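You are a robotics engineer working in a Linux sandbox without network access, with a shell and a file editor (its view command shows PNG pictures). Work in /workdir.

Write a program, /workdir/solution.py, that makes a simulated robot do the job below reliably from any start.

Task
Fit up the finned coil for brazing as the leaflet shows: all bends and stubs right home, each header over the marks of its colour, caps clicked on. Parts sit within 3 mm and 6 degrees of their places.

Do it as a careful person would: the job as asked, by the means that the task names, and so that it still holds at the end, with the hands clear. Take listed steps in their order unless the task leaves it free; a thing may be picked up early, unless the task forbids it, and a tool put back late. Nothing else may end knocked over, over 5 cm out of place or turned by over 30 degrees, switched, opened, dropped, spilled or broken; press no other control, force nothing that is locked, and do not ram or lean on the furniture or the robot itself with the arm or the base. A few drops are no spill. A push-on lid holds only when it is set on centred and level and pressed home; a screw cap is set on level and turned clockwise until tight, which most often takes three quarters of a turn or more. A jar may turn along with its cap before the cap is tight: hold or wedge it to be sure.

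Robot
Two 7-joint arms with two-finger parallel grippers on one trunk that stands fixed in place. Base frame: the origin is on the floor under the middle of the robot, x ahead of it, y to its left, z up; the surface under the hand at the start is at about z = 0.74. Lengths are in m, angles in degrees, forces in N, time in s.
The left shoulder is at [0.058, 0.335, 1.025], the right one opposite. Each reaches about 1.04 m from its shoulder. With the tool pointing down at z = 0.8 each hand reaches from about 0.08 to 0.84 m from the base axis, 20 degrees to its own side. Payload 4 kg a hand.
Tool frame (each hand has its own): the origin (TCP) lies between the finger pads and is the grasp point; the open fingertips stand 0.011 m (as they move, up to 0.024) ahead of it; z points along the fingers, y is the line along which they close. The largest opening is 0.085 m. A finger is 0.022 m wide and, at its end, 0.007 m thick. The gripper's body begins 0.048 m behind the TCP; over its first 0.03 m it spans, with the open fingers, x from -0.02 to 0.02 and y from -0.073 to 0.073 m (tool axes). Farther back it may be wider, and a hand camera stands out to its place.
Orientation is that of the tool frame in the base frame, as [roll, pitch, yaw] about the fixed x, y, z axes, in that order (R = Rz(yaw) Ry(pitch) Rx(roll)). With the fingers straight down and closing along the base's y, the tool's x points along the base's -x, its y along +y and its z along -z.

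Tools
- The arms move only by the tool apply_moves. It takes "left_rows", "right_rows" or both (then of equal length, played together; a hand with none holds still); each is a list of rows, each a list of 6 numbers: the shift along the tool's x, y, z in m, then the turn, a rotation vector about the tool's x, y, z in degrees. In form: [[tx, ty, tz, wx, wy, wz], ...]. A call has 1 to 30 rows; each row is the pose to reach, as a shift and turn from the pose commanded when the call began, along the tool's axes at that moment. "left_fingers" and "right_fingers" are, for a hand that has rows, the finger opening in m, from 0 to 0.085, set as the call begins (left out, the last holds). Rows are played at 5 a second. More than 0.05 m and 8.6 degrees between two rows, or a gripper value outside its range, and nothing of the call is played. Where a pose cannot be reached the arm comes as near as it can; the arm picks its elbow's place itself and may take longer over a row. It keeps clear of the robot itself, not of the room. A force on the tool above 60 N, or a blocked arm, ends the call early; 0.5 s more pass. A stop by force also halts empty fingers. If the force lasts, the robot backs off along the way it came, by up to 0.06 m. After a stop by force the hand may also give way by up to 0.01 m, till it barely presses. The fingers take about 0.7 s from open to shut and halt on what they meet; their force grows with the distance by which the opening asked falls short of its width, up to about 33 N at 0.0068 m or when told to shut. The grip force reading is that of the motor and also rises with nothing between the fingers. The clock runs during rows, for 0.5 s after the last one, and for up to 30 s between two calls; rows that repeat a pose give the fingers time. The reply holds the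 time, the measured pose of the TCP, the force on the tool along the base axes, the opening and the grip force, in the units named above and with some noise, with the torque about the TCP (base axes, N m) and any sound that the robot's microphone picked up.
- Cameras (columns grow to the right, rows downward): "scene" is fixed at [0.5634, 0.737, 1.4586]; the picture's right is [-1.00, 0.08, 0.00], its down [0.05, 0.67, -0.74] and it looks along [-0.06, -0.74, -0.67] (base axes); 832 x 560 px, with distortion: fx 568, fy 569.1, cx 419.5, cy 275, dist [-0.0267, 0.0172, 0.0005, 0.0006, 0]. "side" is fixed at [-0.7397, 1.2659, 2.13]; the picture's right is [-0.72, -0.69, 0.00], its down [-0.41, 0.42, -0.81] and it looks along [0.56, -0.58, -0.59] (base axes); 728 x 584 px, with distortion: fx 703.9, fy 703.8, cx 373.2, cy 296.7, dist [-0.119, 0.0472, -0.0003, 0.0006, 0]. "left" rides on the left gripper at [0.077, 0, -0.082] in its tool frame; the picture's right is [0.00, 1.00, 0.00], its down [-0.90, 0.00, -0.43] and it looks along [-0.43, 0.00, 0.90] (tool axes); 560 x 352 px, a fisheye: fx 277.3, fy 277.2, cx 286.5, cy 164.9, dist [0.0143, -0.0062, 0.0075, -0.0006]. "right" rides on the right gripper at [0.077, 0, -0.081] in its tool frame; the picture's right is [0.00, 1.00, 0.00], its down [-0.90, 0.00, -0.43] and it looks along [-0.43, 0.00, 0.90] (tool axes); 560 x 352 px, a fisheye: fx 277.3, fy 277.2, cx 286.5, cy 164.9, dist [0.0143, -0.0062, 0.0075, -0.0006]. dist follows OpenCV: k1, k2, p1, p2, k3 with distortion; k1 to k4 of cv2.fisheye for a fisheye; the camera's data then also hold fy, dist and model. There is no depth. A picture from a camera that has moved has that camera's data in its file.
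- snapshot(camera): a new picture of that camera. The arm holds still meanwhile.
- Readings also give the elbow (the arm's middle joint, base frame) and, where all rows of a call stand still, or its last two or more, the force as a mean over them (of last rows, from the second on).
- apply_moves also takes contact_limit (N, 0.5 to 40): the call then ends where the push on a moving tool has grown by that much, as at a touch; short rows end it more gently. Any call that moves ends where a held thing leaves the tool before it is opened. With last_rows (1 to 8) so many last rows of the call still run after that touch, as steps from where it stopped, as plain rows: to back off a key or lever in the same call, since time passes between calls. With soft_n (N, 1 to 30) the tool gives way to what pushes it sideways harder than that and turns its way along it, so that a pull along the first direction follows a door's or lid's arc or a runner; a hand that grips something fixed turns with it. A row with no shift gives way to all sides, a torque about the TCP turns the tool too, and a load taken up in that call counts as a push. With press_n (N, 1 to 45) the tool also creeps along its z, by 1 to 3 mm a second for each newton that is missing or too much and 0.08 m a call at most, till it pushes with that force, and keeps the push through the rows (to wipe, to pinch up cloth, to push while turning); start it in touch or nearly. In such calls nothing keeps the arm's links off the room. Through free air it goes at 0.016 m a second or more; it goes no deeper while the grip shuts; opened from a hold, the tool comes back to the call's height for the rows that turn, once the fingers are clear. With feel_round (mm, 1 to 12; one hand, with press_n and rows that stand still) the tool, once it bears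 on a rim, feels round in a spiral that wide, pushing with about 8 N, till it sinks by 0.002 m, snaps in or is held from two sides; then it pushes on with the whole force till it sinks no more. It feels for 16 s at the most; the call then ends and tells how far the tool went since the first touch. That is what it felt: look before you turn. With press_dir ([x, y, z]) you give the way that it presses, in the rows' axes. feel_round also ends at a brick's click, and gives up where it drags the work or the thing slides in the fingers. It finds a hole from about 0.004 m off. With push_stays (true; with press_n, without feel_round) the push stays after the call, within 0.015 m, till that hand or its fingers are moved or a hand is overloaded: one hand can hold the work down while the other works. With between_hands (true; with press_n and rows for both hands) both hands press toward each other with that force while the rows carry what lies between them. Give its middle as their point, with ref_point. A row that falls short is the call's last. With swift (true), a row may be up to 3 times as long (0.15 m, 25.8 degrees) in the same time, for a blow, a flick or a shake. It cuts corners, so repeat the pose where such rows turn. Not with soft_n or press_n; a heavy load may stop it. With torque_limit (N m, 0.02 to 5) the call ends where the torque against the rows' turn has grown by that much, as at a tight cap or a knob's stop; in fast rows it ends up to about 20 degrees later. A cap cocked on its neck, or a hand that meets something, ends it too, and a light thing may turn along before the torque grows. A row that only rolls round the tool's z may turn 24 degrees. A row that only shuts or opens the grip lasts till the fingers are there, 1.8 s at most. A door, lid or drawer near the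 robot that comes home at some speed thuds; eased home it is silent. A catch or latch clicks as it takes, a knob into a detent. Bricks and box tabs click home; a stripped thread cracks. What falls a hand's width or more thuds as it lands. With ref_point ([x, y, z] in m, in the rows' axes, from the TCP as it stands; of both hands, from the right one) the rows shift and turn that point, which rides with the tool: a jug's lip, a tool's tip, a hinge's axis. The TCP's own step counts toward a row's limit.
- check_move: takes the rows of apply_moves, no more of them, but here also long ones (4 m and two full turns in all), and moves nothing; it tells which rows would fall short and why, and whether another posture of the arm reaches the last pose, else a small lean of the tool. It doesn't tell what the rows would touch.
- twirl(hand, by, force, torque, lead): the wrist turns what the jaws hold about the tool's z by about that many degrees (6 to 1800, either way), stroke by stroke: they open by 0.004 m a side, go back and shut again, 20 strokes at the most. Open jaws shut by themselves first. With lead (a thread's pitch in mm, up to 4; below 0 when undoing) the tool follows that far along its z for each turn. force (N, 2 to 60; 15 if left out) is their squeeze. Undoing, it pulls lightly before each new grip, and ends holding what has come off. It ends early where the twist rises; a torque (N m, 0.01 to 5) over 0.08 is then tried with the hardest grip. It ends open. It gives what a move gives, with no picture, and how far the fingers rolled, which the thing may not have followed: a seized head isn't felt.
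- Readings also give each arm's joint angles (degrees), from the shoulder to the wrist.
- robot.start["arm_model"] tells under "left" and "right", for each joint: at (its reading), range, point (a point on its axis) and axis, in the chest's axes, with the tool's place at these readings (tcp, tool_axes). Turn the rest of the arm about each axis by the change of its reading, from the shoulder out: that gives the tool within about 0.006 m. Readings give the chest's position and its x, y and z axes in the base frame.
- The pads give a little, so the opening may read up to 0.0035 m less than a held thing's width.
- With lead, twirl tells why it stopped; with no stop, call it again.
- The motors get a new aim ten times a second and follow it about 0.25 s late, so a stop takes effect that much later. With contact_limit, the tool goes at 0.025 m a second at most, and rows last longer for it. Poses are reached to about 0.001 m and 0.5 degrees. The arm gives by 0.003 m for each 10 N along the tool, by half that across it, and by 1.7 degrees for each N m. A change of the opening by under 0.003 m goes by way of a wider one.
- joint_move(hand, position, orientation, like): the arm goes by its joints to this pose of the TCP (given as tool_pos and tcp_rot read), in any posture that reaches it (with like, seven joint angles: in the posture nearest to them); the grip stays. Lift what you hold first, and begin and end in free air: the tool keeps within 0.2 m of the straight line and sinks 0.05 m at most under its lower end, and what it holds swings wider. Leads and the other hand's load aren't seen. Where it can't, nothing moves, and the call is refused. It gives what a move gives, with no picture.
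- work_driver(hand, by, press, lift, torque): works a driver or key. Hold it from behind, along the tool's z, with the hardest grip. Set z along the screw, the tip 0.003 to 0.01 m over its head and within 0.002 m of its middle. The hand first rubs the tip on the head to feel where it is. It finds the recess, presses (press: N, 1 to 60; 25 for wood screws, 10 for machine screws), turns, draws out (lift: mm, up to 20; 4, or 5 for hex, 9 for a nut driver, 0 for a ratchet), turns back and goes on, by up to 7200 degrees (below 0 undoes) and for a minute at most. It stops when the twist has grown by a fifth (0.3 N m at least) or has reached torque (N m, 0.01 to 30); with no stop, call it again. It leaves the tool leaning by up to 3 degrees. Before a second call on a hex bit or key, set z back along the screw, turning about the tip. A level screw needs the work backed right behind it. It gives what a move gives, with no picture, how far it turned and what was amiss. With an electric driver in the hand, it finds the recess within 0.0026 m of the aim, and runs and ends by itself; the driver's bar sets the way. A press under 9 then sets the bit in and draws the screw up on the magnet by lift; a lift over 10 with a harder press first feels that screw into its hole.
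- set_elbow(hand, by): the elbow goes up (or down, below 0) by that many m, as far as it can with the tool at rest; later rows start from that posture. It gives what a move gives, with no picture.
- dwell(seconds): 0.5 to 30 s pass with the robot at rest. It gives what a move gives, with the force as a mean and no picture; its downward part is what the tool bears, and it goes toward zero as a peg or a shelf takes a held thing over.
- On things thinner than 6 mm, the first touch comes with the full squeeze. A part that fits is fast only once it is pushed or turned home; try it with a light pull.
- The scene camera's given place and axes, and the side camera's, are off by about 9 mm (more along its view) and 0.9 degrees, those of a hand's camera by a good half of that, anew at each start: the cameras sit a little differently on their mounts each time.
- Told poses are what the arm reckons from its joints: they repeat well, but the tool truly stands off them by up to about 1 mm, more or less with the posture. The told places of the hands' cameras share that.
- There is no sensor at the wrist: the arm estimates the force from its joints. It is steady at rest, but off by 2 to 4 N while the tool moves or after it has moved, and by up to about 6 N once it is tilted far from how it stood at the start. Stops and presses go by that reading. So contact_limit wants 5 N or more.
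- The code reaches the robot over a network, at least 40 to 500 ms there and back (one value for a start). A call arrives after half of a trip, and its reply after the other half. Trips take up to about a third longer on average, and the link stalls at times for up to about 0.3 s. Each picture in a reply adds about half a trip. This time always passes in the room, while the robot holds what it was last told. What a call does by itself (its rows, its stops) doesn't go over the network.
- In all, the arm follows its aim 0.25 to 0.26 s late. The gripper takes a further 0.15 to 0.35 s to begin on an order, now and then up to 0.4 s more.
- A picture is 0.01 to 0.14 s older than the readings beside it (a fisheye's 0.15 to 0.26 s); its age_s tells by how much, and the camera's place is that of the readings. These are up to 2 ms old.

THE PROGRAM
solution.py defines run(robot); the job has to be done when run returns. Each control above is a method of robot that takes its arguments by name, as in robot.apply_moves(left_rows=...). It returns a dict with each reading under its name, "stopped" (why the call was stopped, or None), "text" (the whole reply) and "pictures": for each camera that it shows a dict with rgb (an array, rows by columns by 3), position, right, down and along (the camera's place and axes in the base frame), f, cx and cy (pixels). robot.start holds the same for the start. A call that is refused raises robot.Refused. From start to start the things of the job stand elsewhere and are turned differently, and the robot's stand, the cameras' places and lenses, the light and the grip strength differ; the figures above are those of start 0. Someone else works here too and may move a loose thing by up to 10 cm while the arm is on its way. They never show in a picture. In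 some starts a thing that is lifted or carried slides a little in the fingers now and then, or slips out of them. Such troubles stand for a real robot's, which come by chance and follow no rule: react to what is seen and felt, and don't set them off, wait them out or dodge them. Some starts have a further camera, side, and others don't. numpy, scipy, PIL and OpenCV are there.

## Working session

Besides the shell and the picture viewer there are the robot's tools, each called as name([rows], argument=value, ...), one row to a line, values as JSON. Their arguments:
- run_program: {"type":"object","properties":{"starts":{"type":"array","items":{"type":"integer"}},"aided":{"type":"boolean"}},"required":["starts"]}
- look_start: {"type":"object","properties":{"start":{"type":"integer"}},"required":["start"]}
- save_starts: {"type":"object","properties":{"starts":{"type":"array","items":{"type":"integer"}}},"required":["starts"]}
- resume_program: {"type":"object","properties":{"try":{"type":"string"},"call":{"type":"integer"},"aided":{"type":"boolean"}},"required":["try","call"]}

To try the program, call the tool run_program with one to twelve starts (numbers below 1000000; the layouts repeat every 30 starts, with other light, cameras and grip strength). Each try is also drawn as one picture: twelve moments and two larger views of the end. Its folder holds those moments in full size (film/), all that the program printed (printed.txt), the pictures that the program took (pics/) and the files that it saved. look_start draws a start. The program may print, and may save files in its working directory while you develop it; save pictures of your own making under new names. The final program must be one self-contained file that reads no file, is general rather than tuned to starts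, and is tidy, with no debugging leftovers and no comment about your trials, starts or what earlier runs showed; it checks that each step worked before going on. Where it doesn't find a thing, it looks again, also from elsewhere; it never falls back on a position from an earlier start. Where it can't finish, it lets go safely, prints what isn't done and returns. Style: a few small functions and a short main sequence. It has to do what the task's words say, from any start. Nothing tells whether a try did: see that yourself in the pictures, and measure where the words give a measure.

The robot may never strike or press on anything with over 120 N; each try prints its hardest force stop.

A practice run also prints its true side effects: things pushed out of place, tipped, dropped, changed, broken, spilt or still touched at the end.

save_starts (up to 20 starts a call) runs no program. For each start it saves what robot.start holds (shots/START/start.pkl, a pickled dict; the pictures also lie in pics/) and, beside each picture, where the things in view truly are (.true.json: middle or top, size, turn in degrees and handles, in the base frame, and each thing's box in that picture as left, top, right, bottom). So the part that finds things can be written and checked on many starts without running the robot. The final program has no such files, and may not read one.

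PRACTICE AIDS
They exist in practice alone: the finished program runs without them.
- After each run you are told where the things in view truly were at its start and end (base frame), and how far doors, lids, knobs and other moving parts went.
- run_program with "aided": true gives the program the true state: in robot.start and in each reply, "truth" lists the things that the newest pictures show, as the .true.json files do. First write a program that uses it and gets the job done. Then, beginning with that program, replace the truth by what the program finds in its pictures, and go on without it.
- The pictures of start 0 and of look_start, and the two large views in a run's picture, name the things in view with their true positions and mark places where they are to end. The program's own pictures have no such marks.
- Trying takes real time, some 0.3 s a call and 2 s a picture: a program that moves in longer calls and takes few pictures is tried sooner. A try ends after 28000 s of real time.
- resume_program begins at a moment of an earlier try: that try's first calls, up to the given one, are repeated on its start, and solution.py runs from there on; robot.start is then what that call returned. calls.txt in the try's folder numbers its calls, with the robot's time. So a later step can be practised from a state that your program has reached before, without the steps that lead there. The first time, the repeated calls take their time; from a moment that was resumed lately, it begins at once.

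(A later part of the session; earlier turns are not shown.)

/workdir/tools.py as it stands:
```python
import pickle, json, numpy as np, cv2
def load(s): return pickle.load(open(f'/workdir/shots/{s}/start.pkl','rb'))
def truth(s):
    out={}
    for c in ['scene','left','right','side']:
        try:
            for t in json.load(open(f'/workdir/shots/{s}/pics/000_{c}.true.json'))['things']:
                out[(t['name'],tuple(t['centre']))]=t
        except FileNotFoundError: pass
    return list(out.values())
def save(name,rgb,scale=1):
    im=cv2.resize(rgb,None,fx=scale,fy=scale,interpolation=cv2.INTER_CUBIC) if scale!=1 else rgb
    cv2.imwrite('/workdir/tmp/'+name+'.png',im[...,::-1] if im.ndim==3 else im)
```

View /workdir/tmp/m0.png

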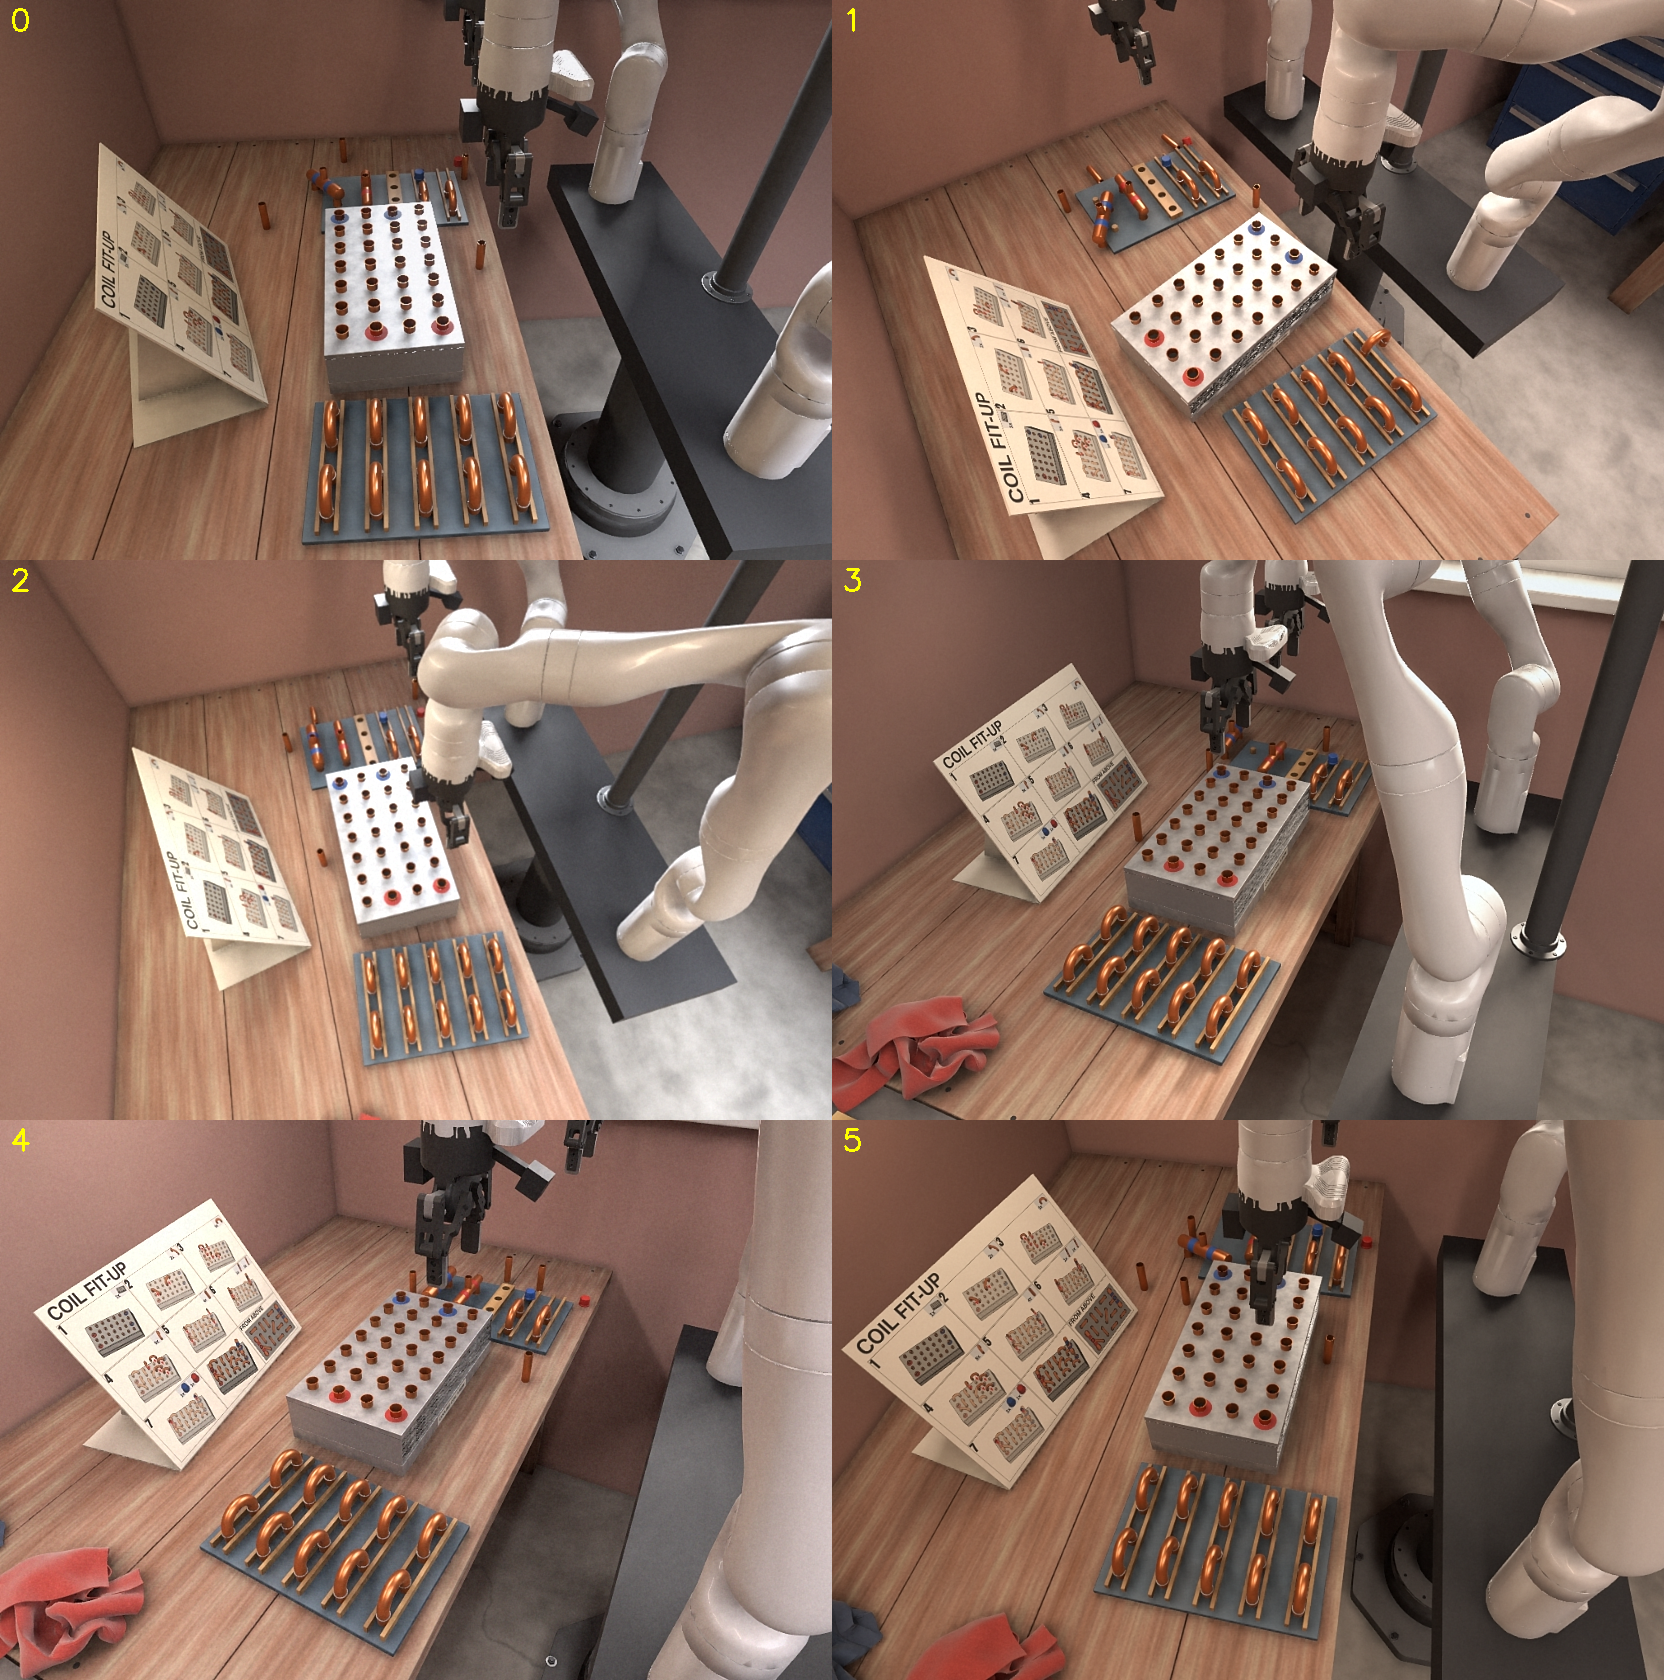

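View /workdir/tmp/m1.png

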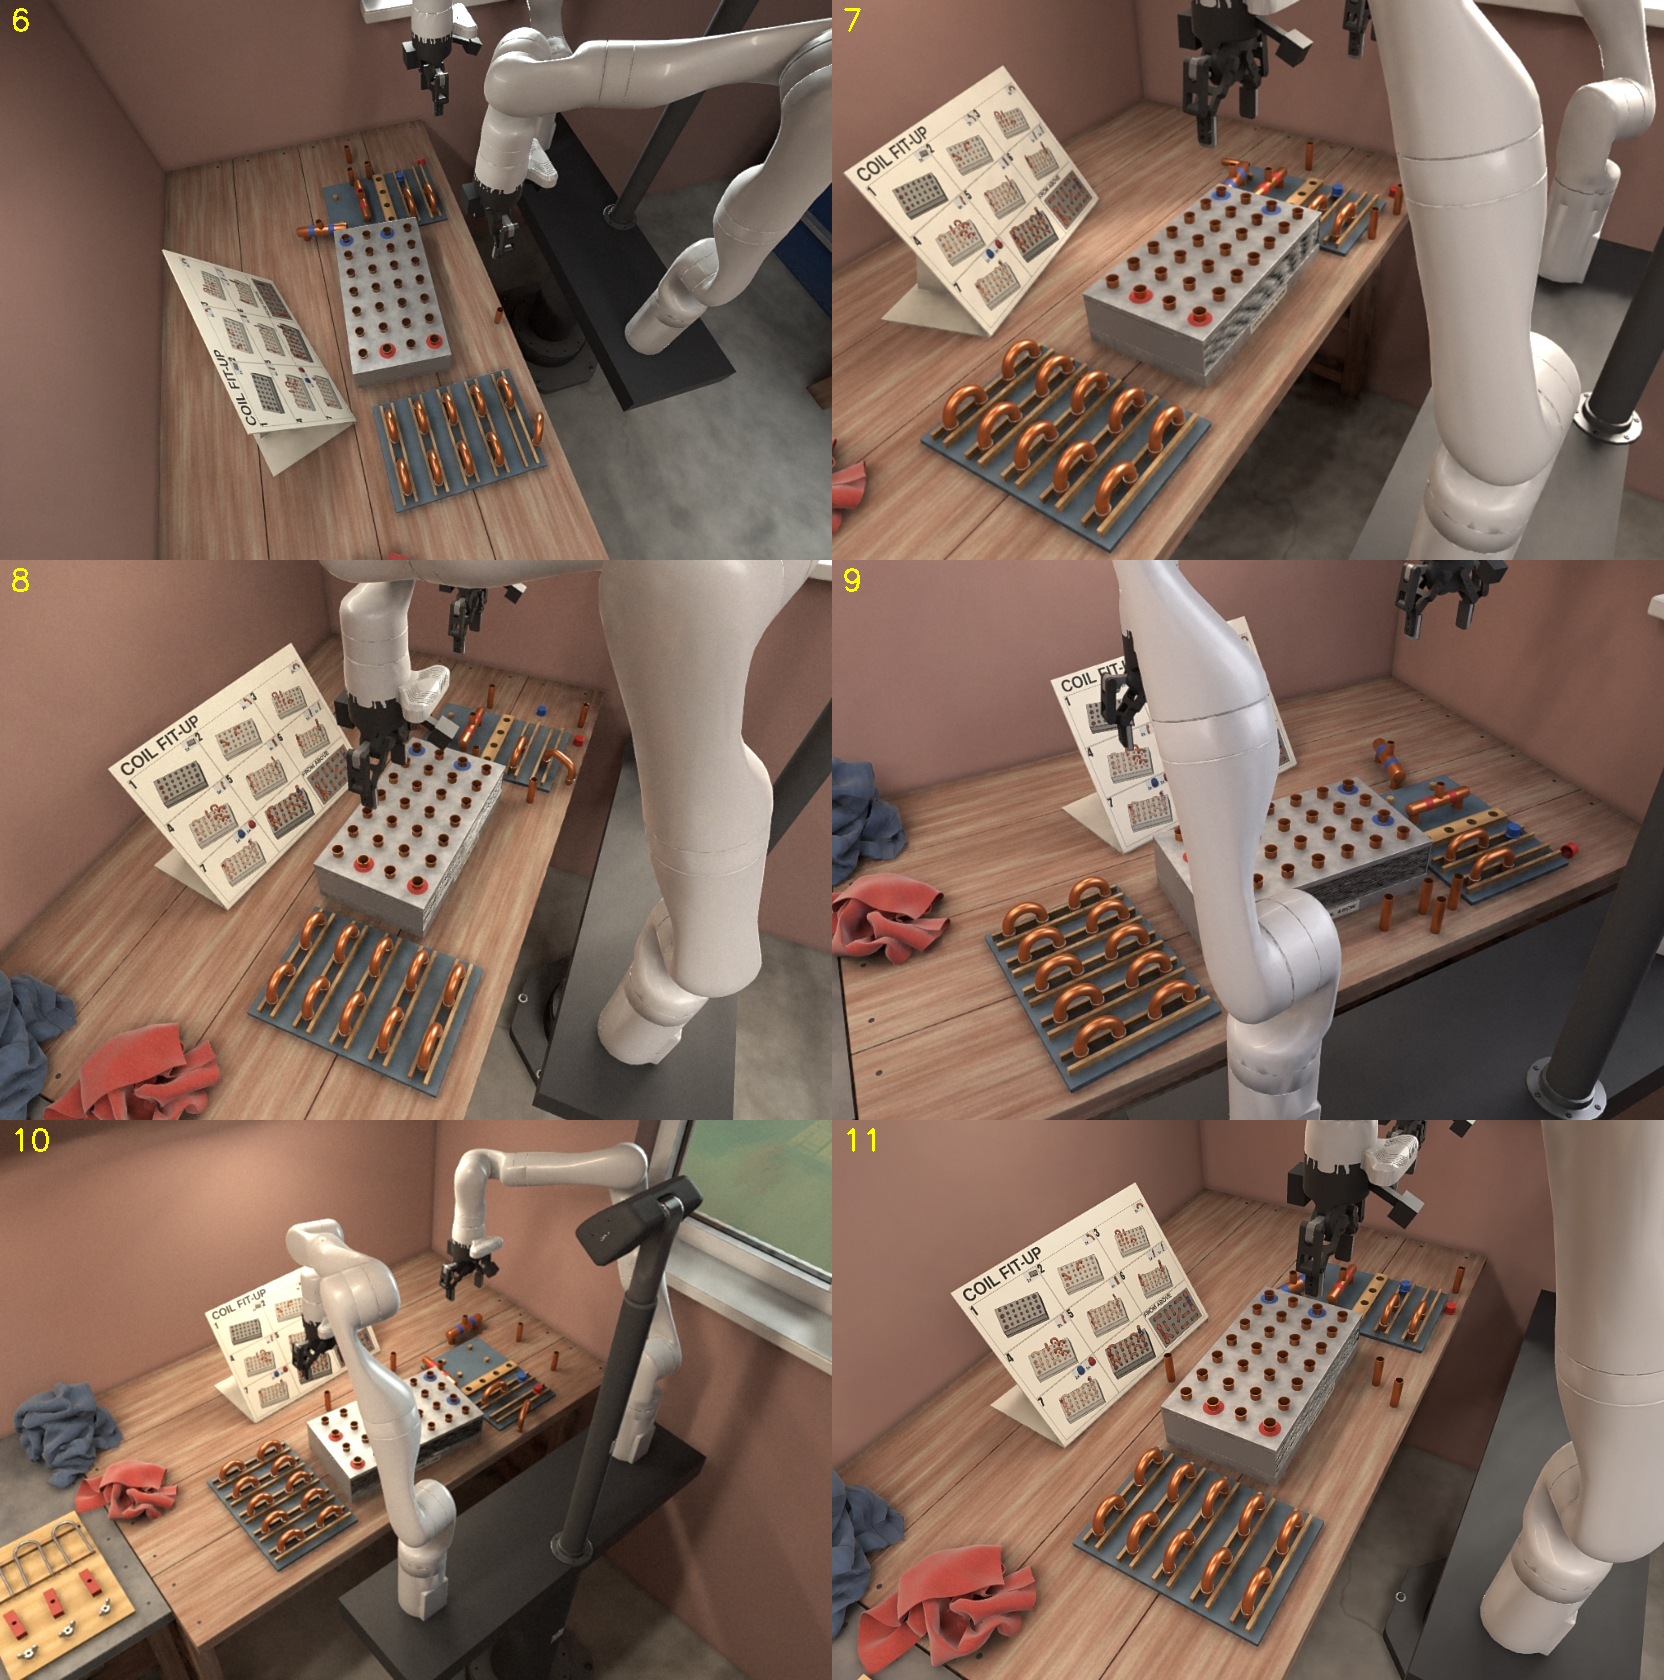

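View /workdir/tmp/m3.png

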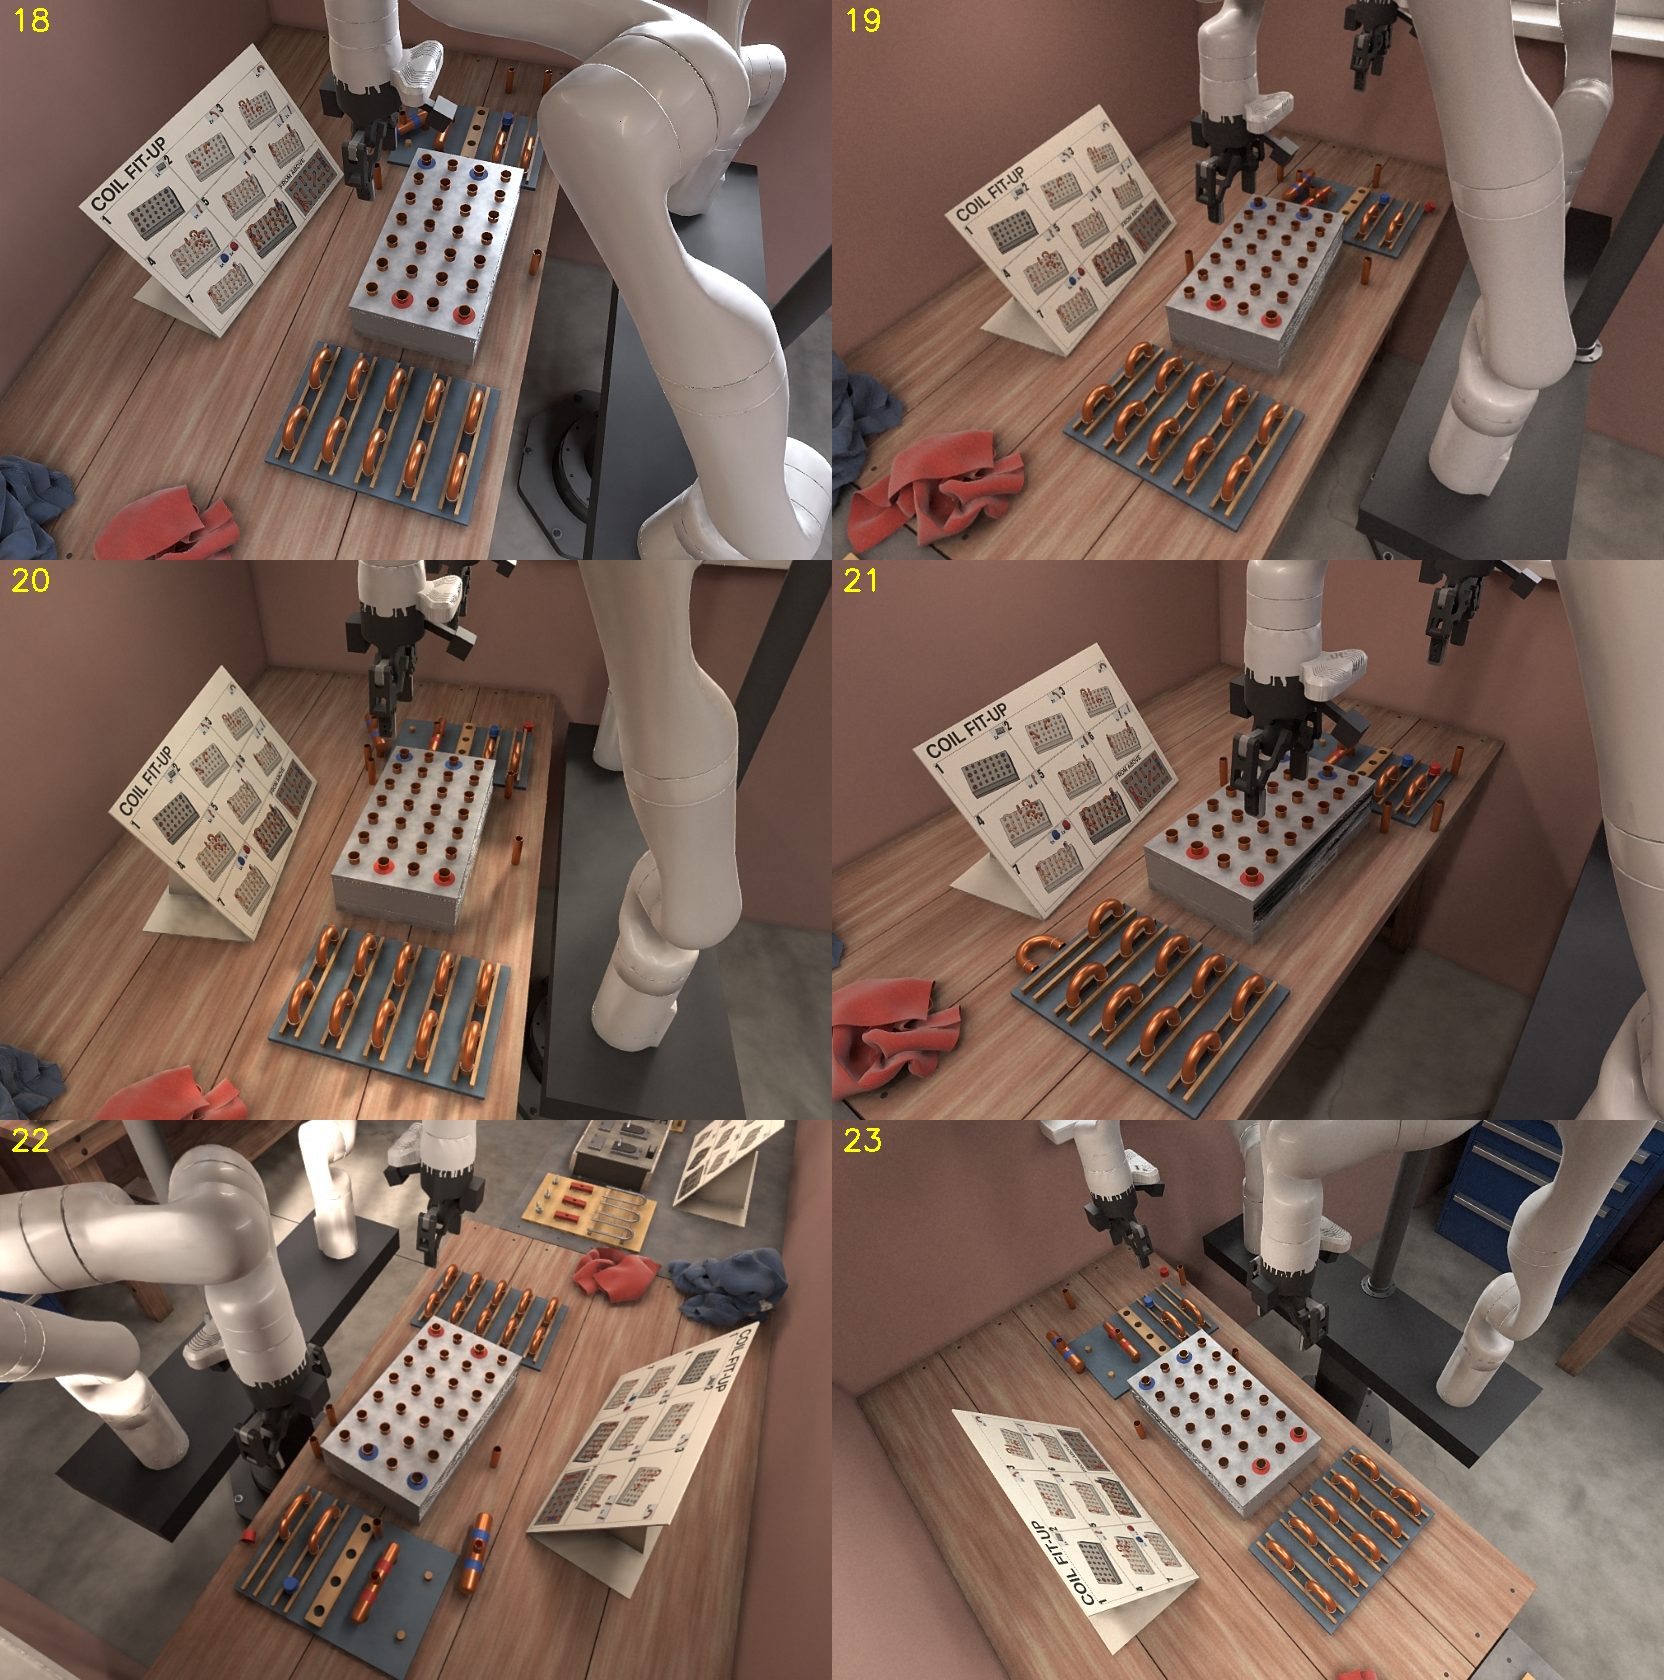

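```bash
cd /workdir; python3 -c "
from tools import *
for s in range(30):
    T=truth(s)
    print('---',s)
    sb=[t for t in T if t['name']=='short bend']
    my=np.median([t['yaw'] for t in sb])
    for t in T:
        if t['name']=='short bend' and t['tilt']<2 and abs(t['yaw']-my)<3 and abs(t['centre'][2]-.776)<.002: continue
        if t['name']=='finned coil': continue
        print('  ',t['name'][:5],t['centre'],int(t['yaw']),'T',t['tilt'],end=';')
    print()
"
```

```text
--- 0
   long  [0.429, -0.294, 0.776] -88 T 0;   long  [0.487, -0.292, 0.776] -88 T 0;   stub  [0.668, -0.516, 0.771] 80 T 0;   stub  [0.395, -0.093, 0.771] 73 T 0;   stub  [0.382, -0.416, 0.771] 134 T 0;
--- 1
   short [0.346, 0.352, 0.772] -2 T 11;   long  [0.374, -0.19, 0.776] -90 T 0;   long  [0.432, -0.19, 0.776] -90 T 0;   stub  [0.322, -0.074, 0.771] -31 T 0;   stub  [0.587, -0.366, 0.748] 3 T 90;   stub  [0.38, -0.37, 0.748] -173 T 90;
--- 2
   long  [0.374, -0.29, 0.776] -90 T 0;   long  [0.432, -0.29, 0.776] -90 T 0;   stub  [0.688, -0.368, 0.771] -38 T 0;   stub  [0.658, -0.016, 0.771] 62 T 0;   stub  [0.323, -0.469, 0.771] 2 T 0;
--- 3
   long  [0.374, -0.29, 0.776] -90 T 0;   long  [0.432, -0.29, 0.776] -90 T 0;   stub  [0.606, -0.206, 0.774] 15 T 31;   stub  [0.702, 0.009, 0.771] -89 T 0;   stub  [0.474, -0.47, 0.771] 113 T 0;
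--- 4
   long  [0.424, -0.29, 0.776] -90 T 0;   long  [0.482, -0.29, 0.776] -90 T 0;   stub  [0.404, -0.134, 0.771] -176 T 0;   stub  [0.564, -0.477, 0.771] -137 T 0;   stub  [0.482, -0.469, 0.771] -128 T 0;
--- 5
   long  [0.374, -0.29, 0.776] -90 T 0;   long  [0.432, -0.29, 0.776] -90 T 0;   stub  [0.657, -0.153, 0.771] -179 T 0;   stub  [0.694, -0.342, 0.771] 96 T 0;   stub  [0.752, -0.177, 0.771] 160 T 0;
--- 6
   short [0.387, 0.456, 0.772] 60 T 12;   long  [0.424, -0.19, 0.776] -90 T 0;   long  [0.482, -0.19, 0.776] -90 T 0;   stub  [0.565, -0.33, 0.78] 116 T 0;   stub  [0.374, 0.198, 0.771] 75 T 0;   stub  [0.616, -0.319, 0.78] 96 T 0;
--- 7
   long  [0.424, -0.24, 0.776] -90 T 0;   long  [0.482, -0.24, 0.776] -90 T 0;   stub  [0.375, -0.258, 0.771] -44 T 0;   stub  [0.592, -0.443, 0.771] -23 T 0;   stub  [0.736, -0.377, 0.748] -80 T 90;
--- 8
   long  [0.29, -0.187, 0.772] -27 T 7;   long  [0.382, -0.19, 0.776] -90 T 0;   stub  [0.461, -0.126, 0.78] 26 T 0;   stub  [0.278, -0.378, 0.771] 160 T 0;   stub  [0.325, -0.087, 0.771] 90 T 0;
--- 9
   long  [0.274, -0.19, 0.776] -90 T 0;   long  [0.332, -0.19, 0.776] -90 T 0;   stub  [0.269, -0.052, 0.771] -19 T 0;   stub  [0.228, -0.041, 0.771] 160 T 0;   stub  [0.268, 0.021, 0.771] -27 T 0;
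--- 10
   long  [0.28, -0.195, 0.772] 119 T 7;   long  [0.382, -0.19, 0.776] -90 T 0;   stub  [0.627, 0.164, 0.771] 50 T 0;   stub  [0.371, -0.408, 0.771] -61 T 0;   stub  [0.642, -0.061, 0.771] 57 T 0;
--- 11
   long  [0.365, -0.192, 0.776] -89 T 0;   long  [0.423, -0.191, 0.776] -89 T 0;   stub  [0.725, 0.163, 0.771] 91 T 0;   stub  [0.333, 0.029, 0.771] -61 T 0;   stub  [0.329, -0.366, 0.771] 175 T 0;
--- 12
   short [0.272, 0.394, 0.767] 95 T 0;   long  [0.324, -0.24, 0.776] -90 T 0;   long  [0.382, -0.24, 0.776] -90 T 0;   stub  [0.467, -0.306, 0.78] 115 T 0;   stub  [0.295, -0.014, 0.771] -9 T 0;   stub  [0.523, -0.416, 0.748] 180 T 90;
--- 13
   long  [0.374, -0.29, 0.776] -90 T 0;   long  [0.432, -0.29, 0.776] -90 T 0;   stub  [0.685, -0.204, 0.771] -89 T 0;   stub  [0.665, -0.123, 0.771] -90 T 0;   stub  [0.646, -0.392, 0.78] -10 T 0;
--- 14
   long  [0.274, -0.14, 0.776] -90 T 0;   long  [0.332, -0.14, 0.776] -90 T 0;   stub  [0.484, -0.281, 0.78] 160 T 0;   stub  [0.48, -0.351, 0.771] -101 T 0;   stub  [0.358, -0.334, 0.771] 14 T 0;
--- 15
   long  [0.374, -0.19, 0.776] -90 T 0;   long  [0.432, -0.19, 0.776] -90 T 0;   stub  [0.695, 0.172, 0.771] -14 T 0;   stub  [0.356, -0.062, 0.771] -37 T 0;   stub  [0.324, -0.329, 0.771] -65 T 0;
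--- 16
   long  [0.306, -0.261, 0.776] -86 T 0;   long  [0.364, -0.257, 0.776] -86 T 0;   stub  [0.597, -0.009, 0.771] -99 T 0;   stub  [0.606, -0.178, 0.771] -22 T 0;   stub  [0.556, -0.349, 0.78] -152 T 0;
--- 17
   long  [0.38, -0.293, 0.776] -91 T 0;   long  [0.438, -0.294, 0.776] -91 T 0;   stub  [0.751, -0.158, 0.771] -178 T 0;   stub  [0.793, -0.26, 0.771] 176 T 0;   stub  [0.312, -0.221, 0.771] 56 T 0;
--- 18
   long  [0.374, -0.34, 0.776] -90 T 0;   long  [0.432, -0.34, 0.776] -90 T 0;   stub  [0.316, -0.077, 0.771] -26 T 0;   stub  [0.368, -0.579, 0.771] 66 T 0;   stub  [0.649, -0.206, 0.771] -141 T 0;
--- 19
   long  [0.324, -0.14, 0.776] -90 T 0;   long  [0.382, -0.14, 0.776] -90 T 0;   stub  [0.64, 0.174, 0.771] -126 T 0;   stub  [0.326, 0.024, 0.771] 61 T 0;   stub  [0.65, -0.236, 0.771] 125 T 0;
--- 20
   long  [0.274, -0.24, 0.776] -90 T 0;   long  [0.332, -0.24, 0.776] -90 T 0;   stub  [0.244, 0.041, 0.771] -96 T 0;   stub  [0.564, -0.132, 0.771] 87 T 0;   stub  [0.585, -0.179, 0.771] -155 T 0;
--- 21
   short [0.773, 0.414, 0.748] 91 T 90;   long  [0.474, -0.24, 0.776] -90 T 0;   long  [0.532, -0.24, 0.776] -90 T 0;   stub  [0.444, -0.379, 0.78] -157 T 0;   stub  [0.412, -0.19, 0.771] 149 T 0;   stub  [0.486, -0.133, 0.771] 2 T 0;
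--- 22
   long  [0.374, -0.34, 0.776] -90 T 0;   long  [0.432, -0.34, 0.776] -90 T 0;   stub  [0.324, -0.139, 0.771] -85 T 0;   stub  [0.643, -0.085, 0.771] 19 T 0;   stub  [0.516, -0.303, 0.78] -19 T 0;
--- 23
   long  [0.374, -0.24, 0.776] -90 T 0;   long  [0.432, -0.24, 0.776] -90 T 0;   stub  [0.386, -0.061, 0.771] -59 T 0;   stub  [0.659, -0.057, 0.771] 35 T 0;   stub  [0.577, -0.485, 0.771] -37 T 0;
--- 24
   long  [0.424, -0.19, 0.776] -90 T 0;   long  [0.482, -0.19, 0.776] -90 T 0;   stub  [0.567, -0.324, 0.78] 114 T 0;   stub  [0.415, -0.345, 0.771] -104 T 0;   stub  [0.381, -0.263, 0.771] 17 T 0;
--- 25
   long  [0.374, -0.29, 0.776] -90 T 0;   long  [0.432, -0.29, 0.776] -90 T 0;   stub  [0.703, 0.041, 0.771] -17 T 0;   stub  [0.669, -0.144, 0.771] 23 T 0;   stub  [0.327, -0.241, 0.771] -140 T 0;
--- 26
   long  [0.374, -0.24, 0.776] -90 T 0;   long  [0.432, -0.24, 0.776] -90 T 0;   stub  [0.31, -0.304, 0.771] -76 T 0;   stub  [0.602, -0.328, 0.78] -168 T 0;   stub  [0.683, -0.324, 0.771] -140 T 0;
--- 27
   long  [0.389, -0.302, 0.772] 105 T 7;   long  [0.482, -0.29, 0.776] -90 T 0;   stub  [0.713, -0.496, 0.771] 58 T 0;   stub  [0.459, -0.467, 0.771] -37 T 0;   stub  [0.619, -0.216, 0.771] -166 T 0;
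--- 28
   long  [0.324, -0.14, 0.776] -90 T 0;   long  [0.382, -0.14, 0.776] -90 T 0;   stub  [0.276, 0.079, 0.771] -168 T 0;   stub  [0.273, -0.368, 0.771] -118 T 0;   stub  [0.282, 0.014, 0.771] 108 T 0;
--- 29
   short [0.413, 0.506, 0.767] -89 T 0;   long  [0.474, -0.14, 0.776] -90 T 0;   long  [0.532, -0.14, 0.776] -90 T 0;   stub  [0.565, -0.064, 0.771] 14 T 0;   stub  [0.524, -0.328, 0.771] -2 T 0;   stub  [0.704, -0.398, 0.771] -60 T 0;
```

View /workdir/tmp/m2.png

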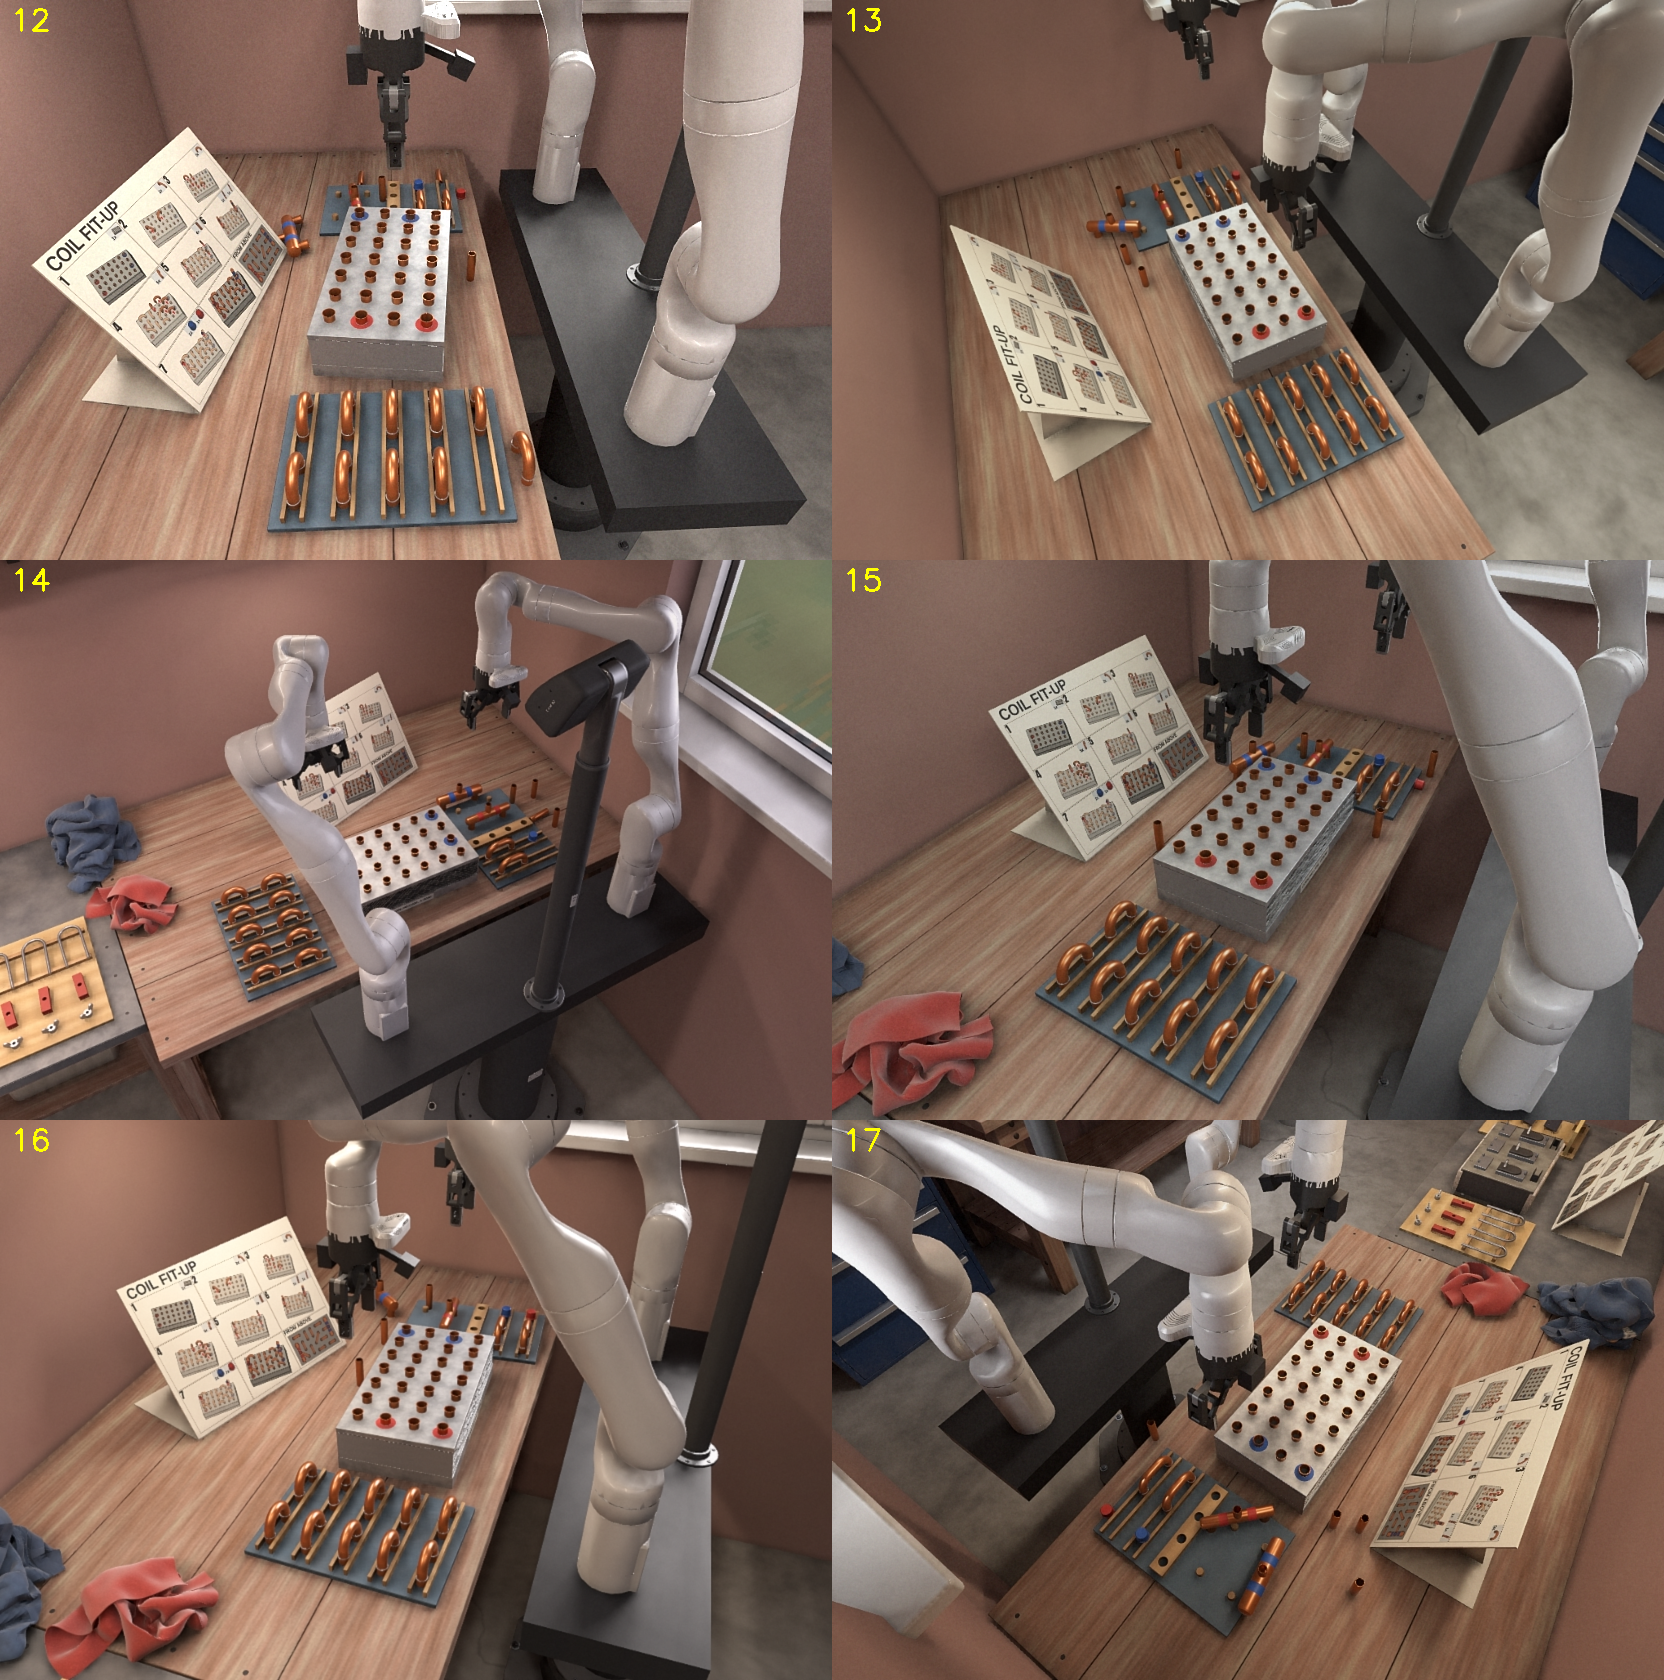

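View /workdir/tmp/m4.png

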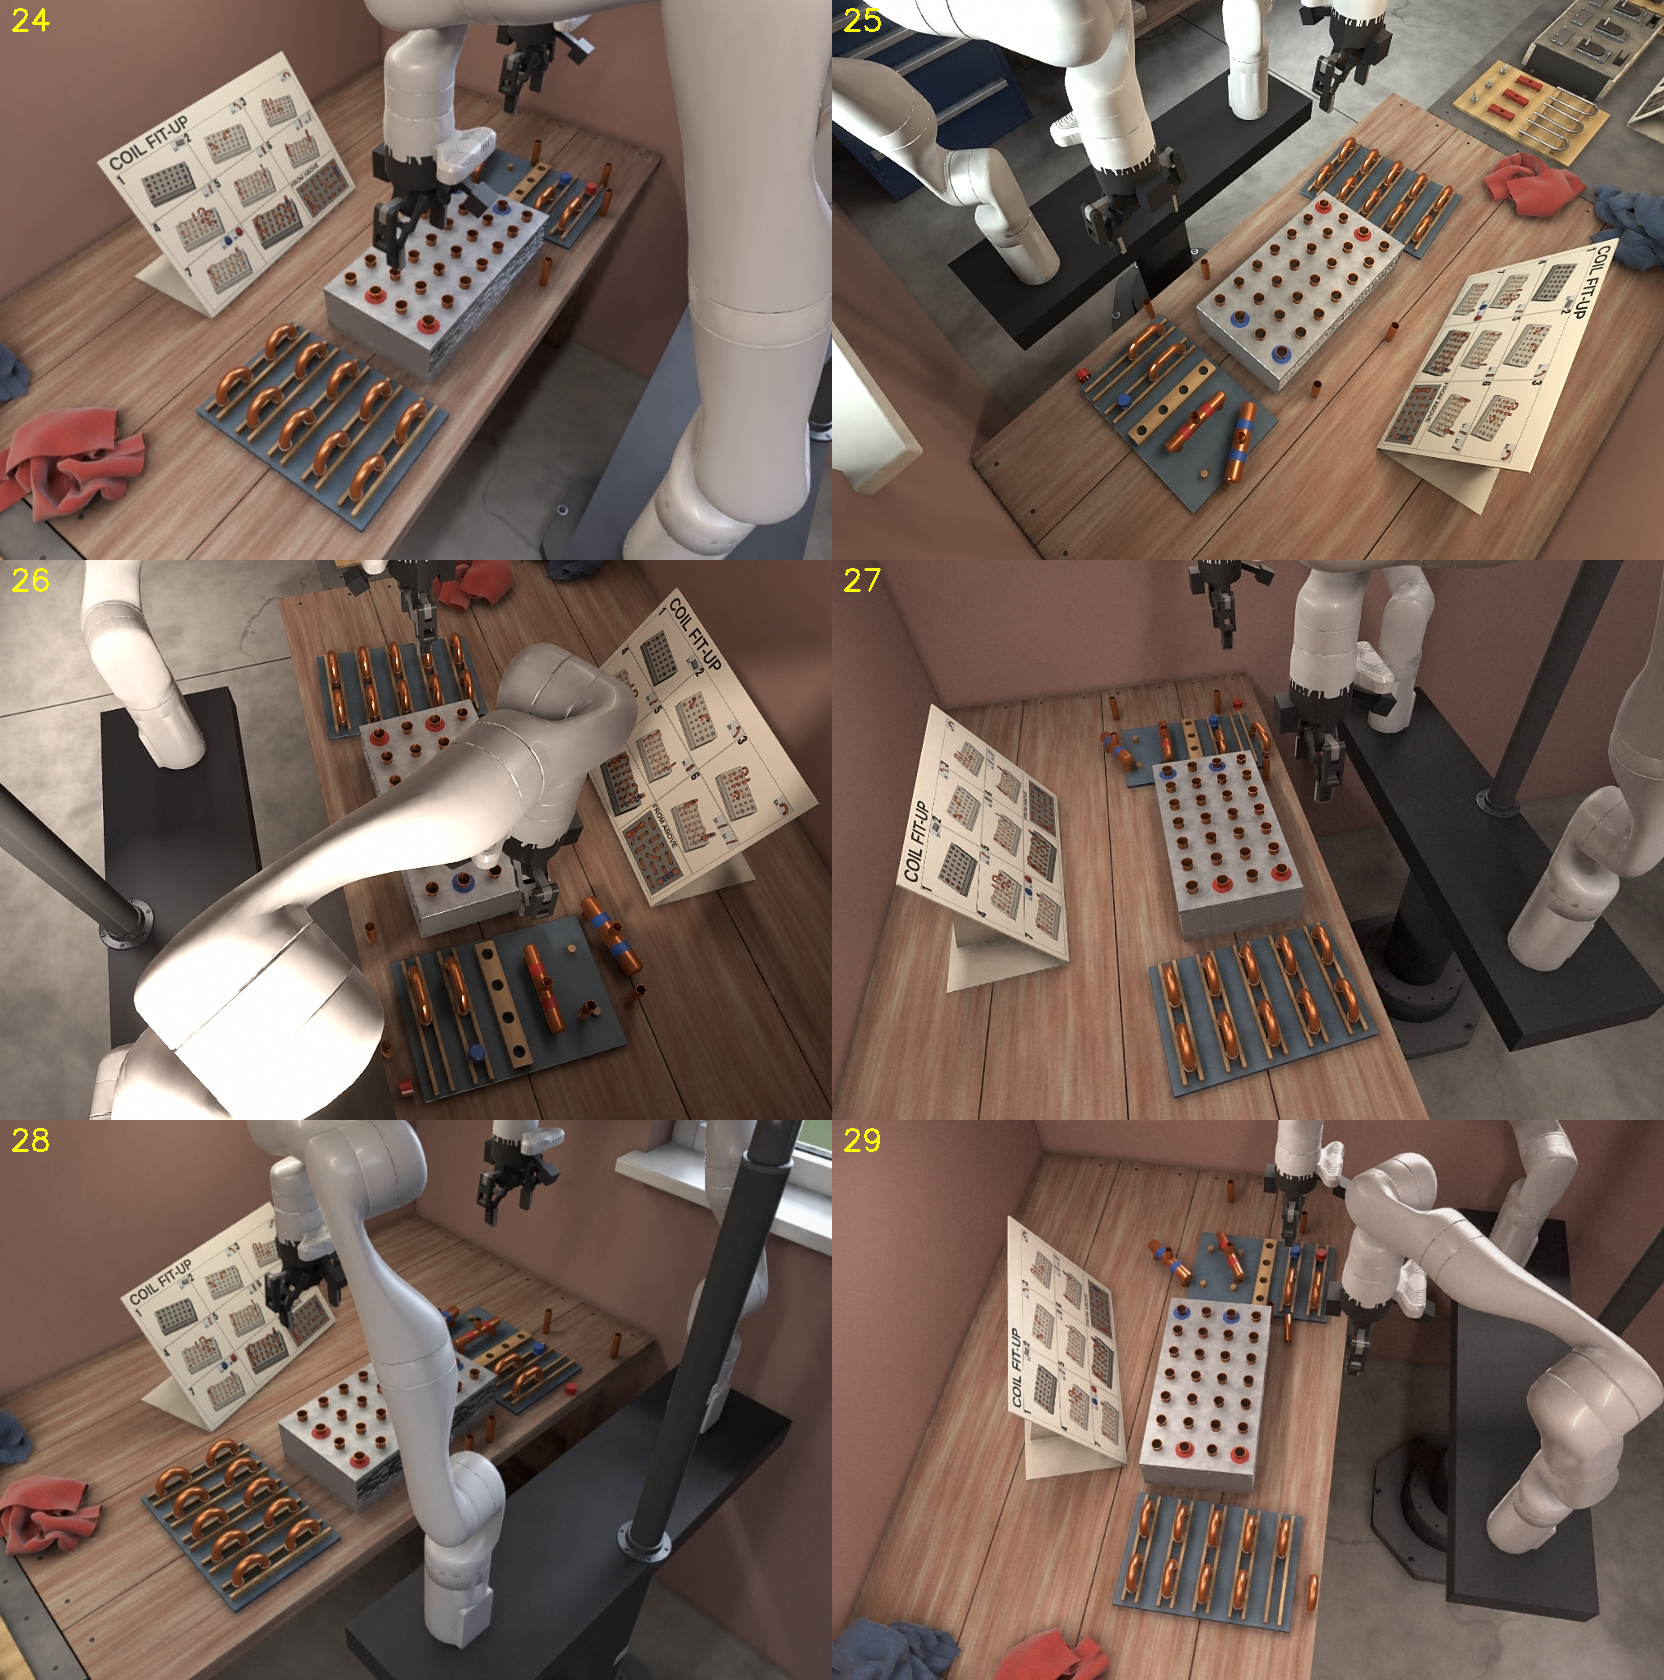

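```bash
cd /workdir; cat >> tools.py <<'E'

def rays(p,uv):
    uv=np.asarray(uv,float).reshape(-1,1,2)
    K=np.array([[p['f'],0,p['cx']],[0,p['fy'],p['cy']],[0,0,1]])
    D=np.asarray(p['dist'],float)
    n=(cv2.fisheye.undistortPoints(uv,K,D) if p['model']=='fisheye' else cv2.undistortPoints(uv,K,D)).reshape(-1,2)
    R=np.array([p['right'],p['down'],p['along']])
    d=np.c_[n,np.ones(len(n))]@R
    return d/np.linalg.norm(d,axis=1,keepdims=True)
def onz(p,uv,z):
    d=rays(p,uv); o=np.asarray(p['position'])
    return o+d*((z-o[2])/d[:,2])[:,None]
def proj(p,X):
    X=np.asarray(X,float); sh=X.shape[:-1]
    R=np.array([p['right'],p['down'],p['along']])
    c=(X.reshape(-1,3)-p['position'])@R.T
    k=p['dist']
    if p['model']=='fisheye':
        r=np.hypot(c[:,0],c[:,1])+1e-12; t=np.arctan2(r,c[:,2]); t2=t*t
        s=t*(1+t2*(k[0]+t2*(k[1]+t2*(k[2]+t2*k[3]))))/r
        x,y=c[:,0]*s,c[:,1]*s
    else:
        a,b=c[:,0]/c[:,2],c[:,1]/c[:,2]; r2=a*a+b*b; s=1+r2*(k[0]+r2*(k[1]+r2*k[4]))
        x=a*s+2*k[2]*a*b+k[3]*(r2+2*a*a); y=b*s+k[2]*(r2+2*b*b)+2*k[3]*a*b
    return np.stack([p['f']*x+p['cx'],p['fy']*y+p['cy']],-1).reshape(sh+(2,))
def loadpic(path):
    p=json.load(open(path.replace('.png','.json')))
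    p={k:(np.array(v) if isinstance(v,list) else v) for k,v in p.items()}
    p['rgb']=cv2.imread(path)[...,::-1].copy()
    return p
E
python3 -c "
from tools import *
p=load(0)['pictures']['scene']
print(onz(p,[(267,403),(226,245),(135,446)],0.74))
p=load(0)['pictures']['right']
print(onz(p,[(292,301),(457,252)],0.74))
"
```

```text
[[ 0.75416477  0.2122592   0.74      ]
 [ 0.88260276 -0.17851099  0.74      ]
 [ 0.93384647  0.2723104   0.74      ]]
[[ 0.90829096 -0.19324628  0.74      ]
 [ 0.77414814  0.21167543  0.74      ]]
```

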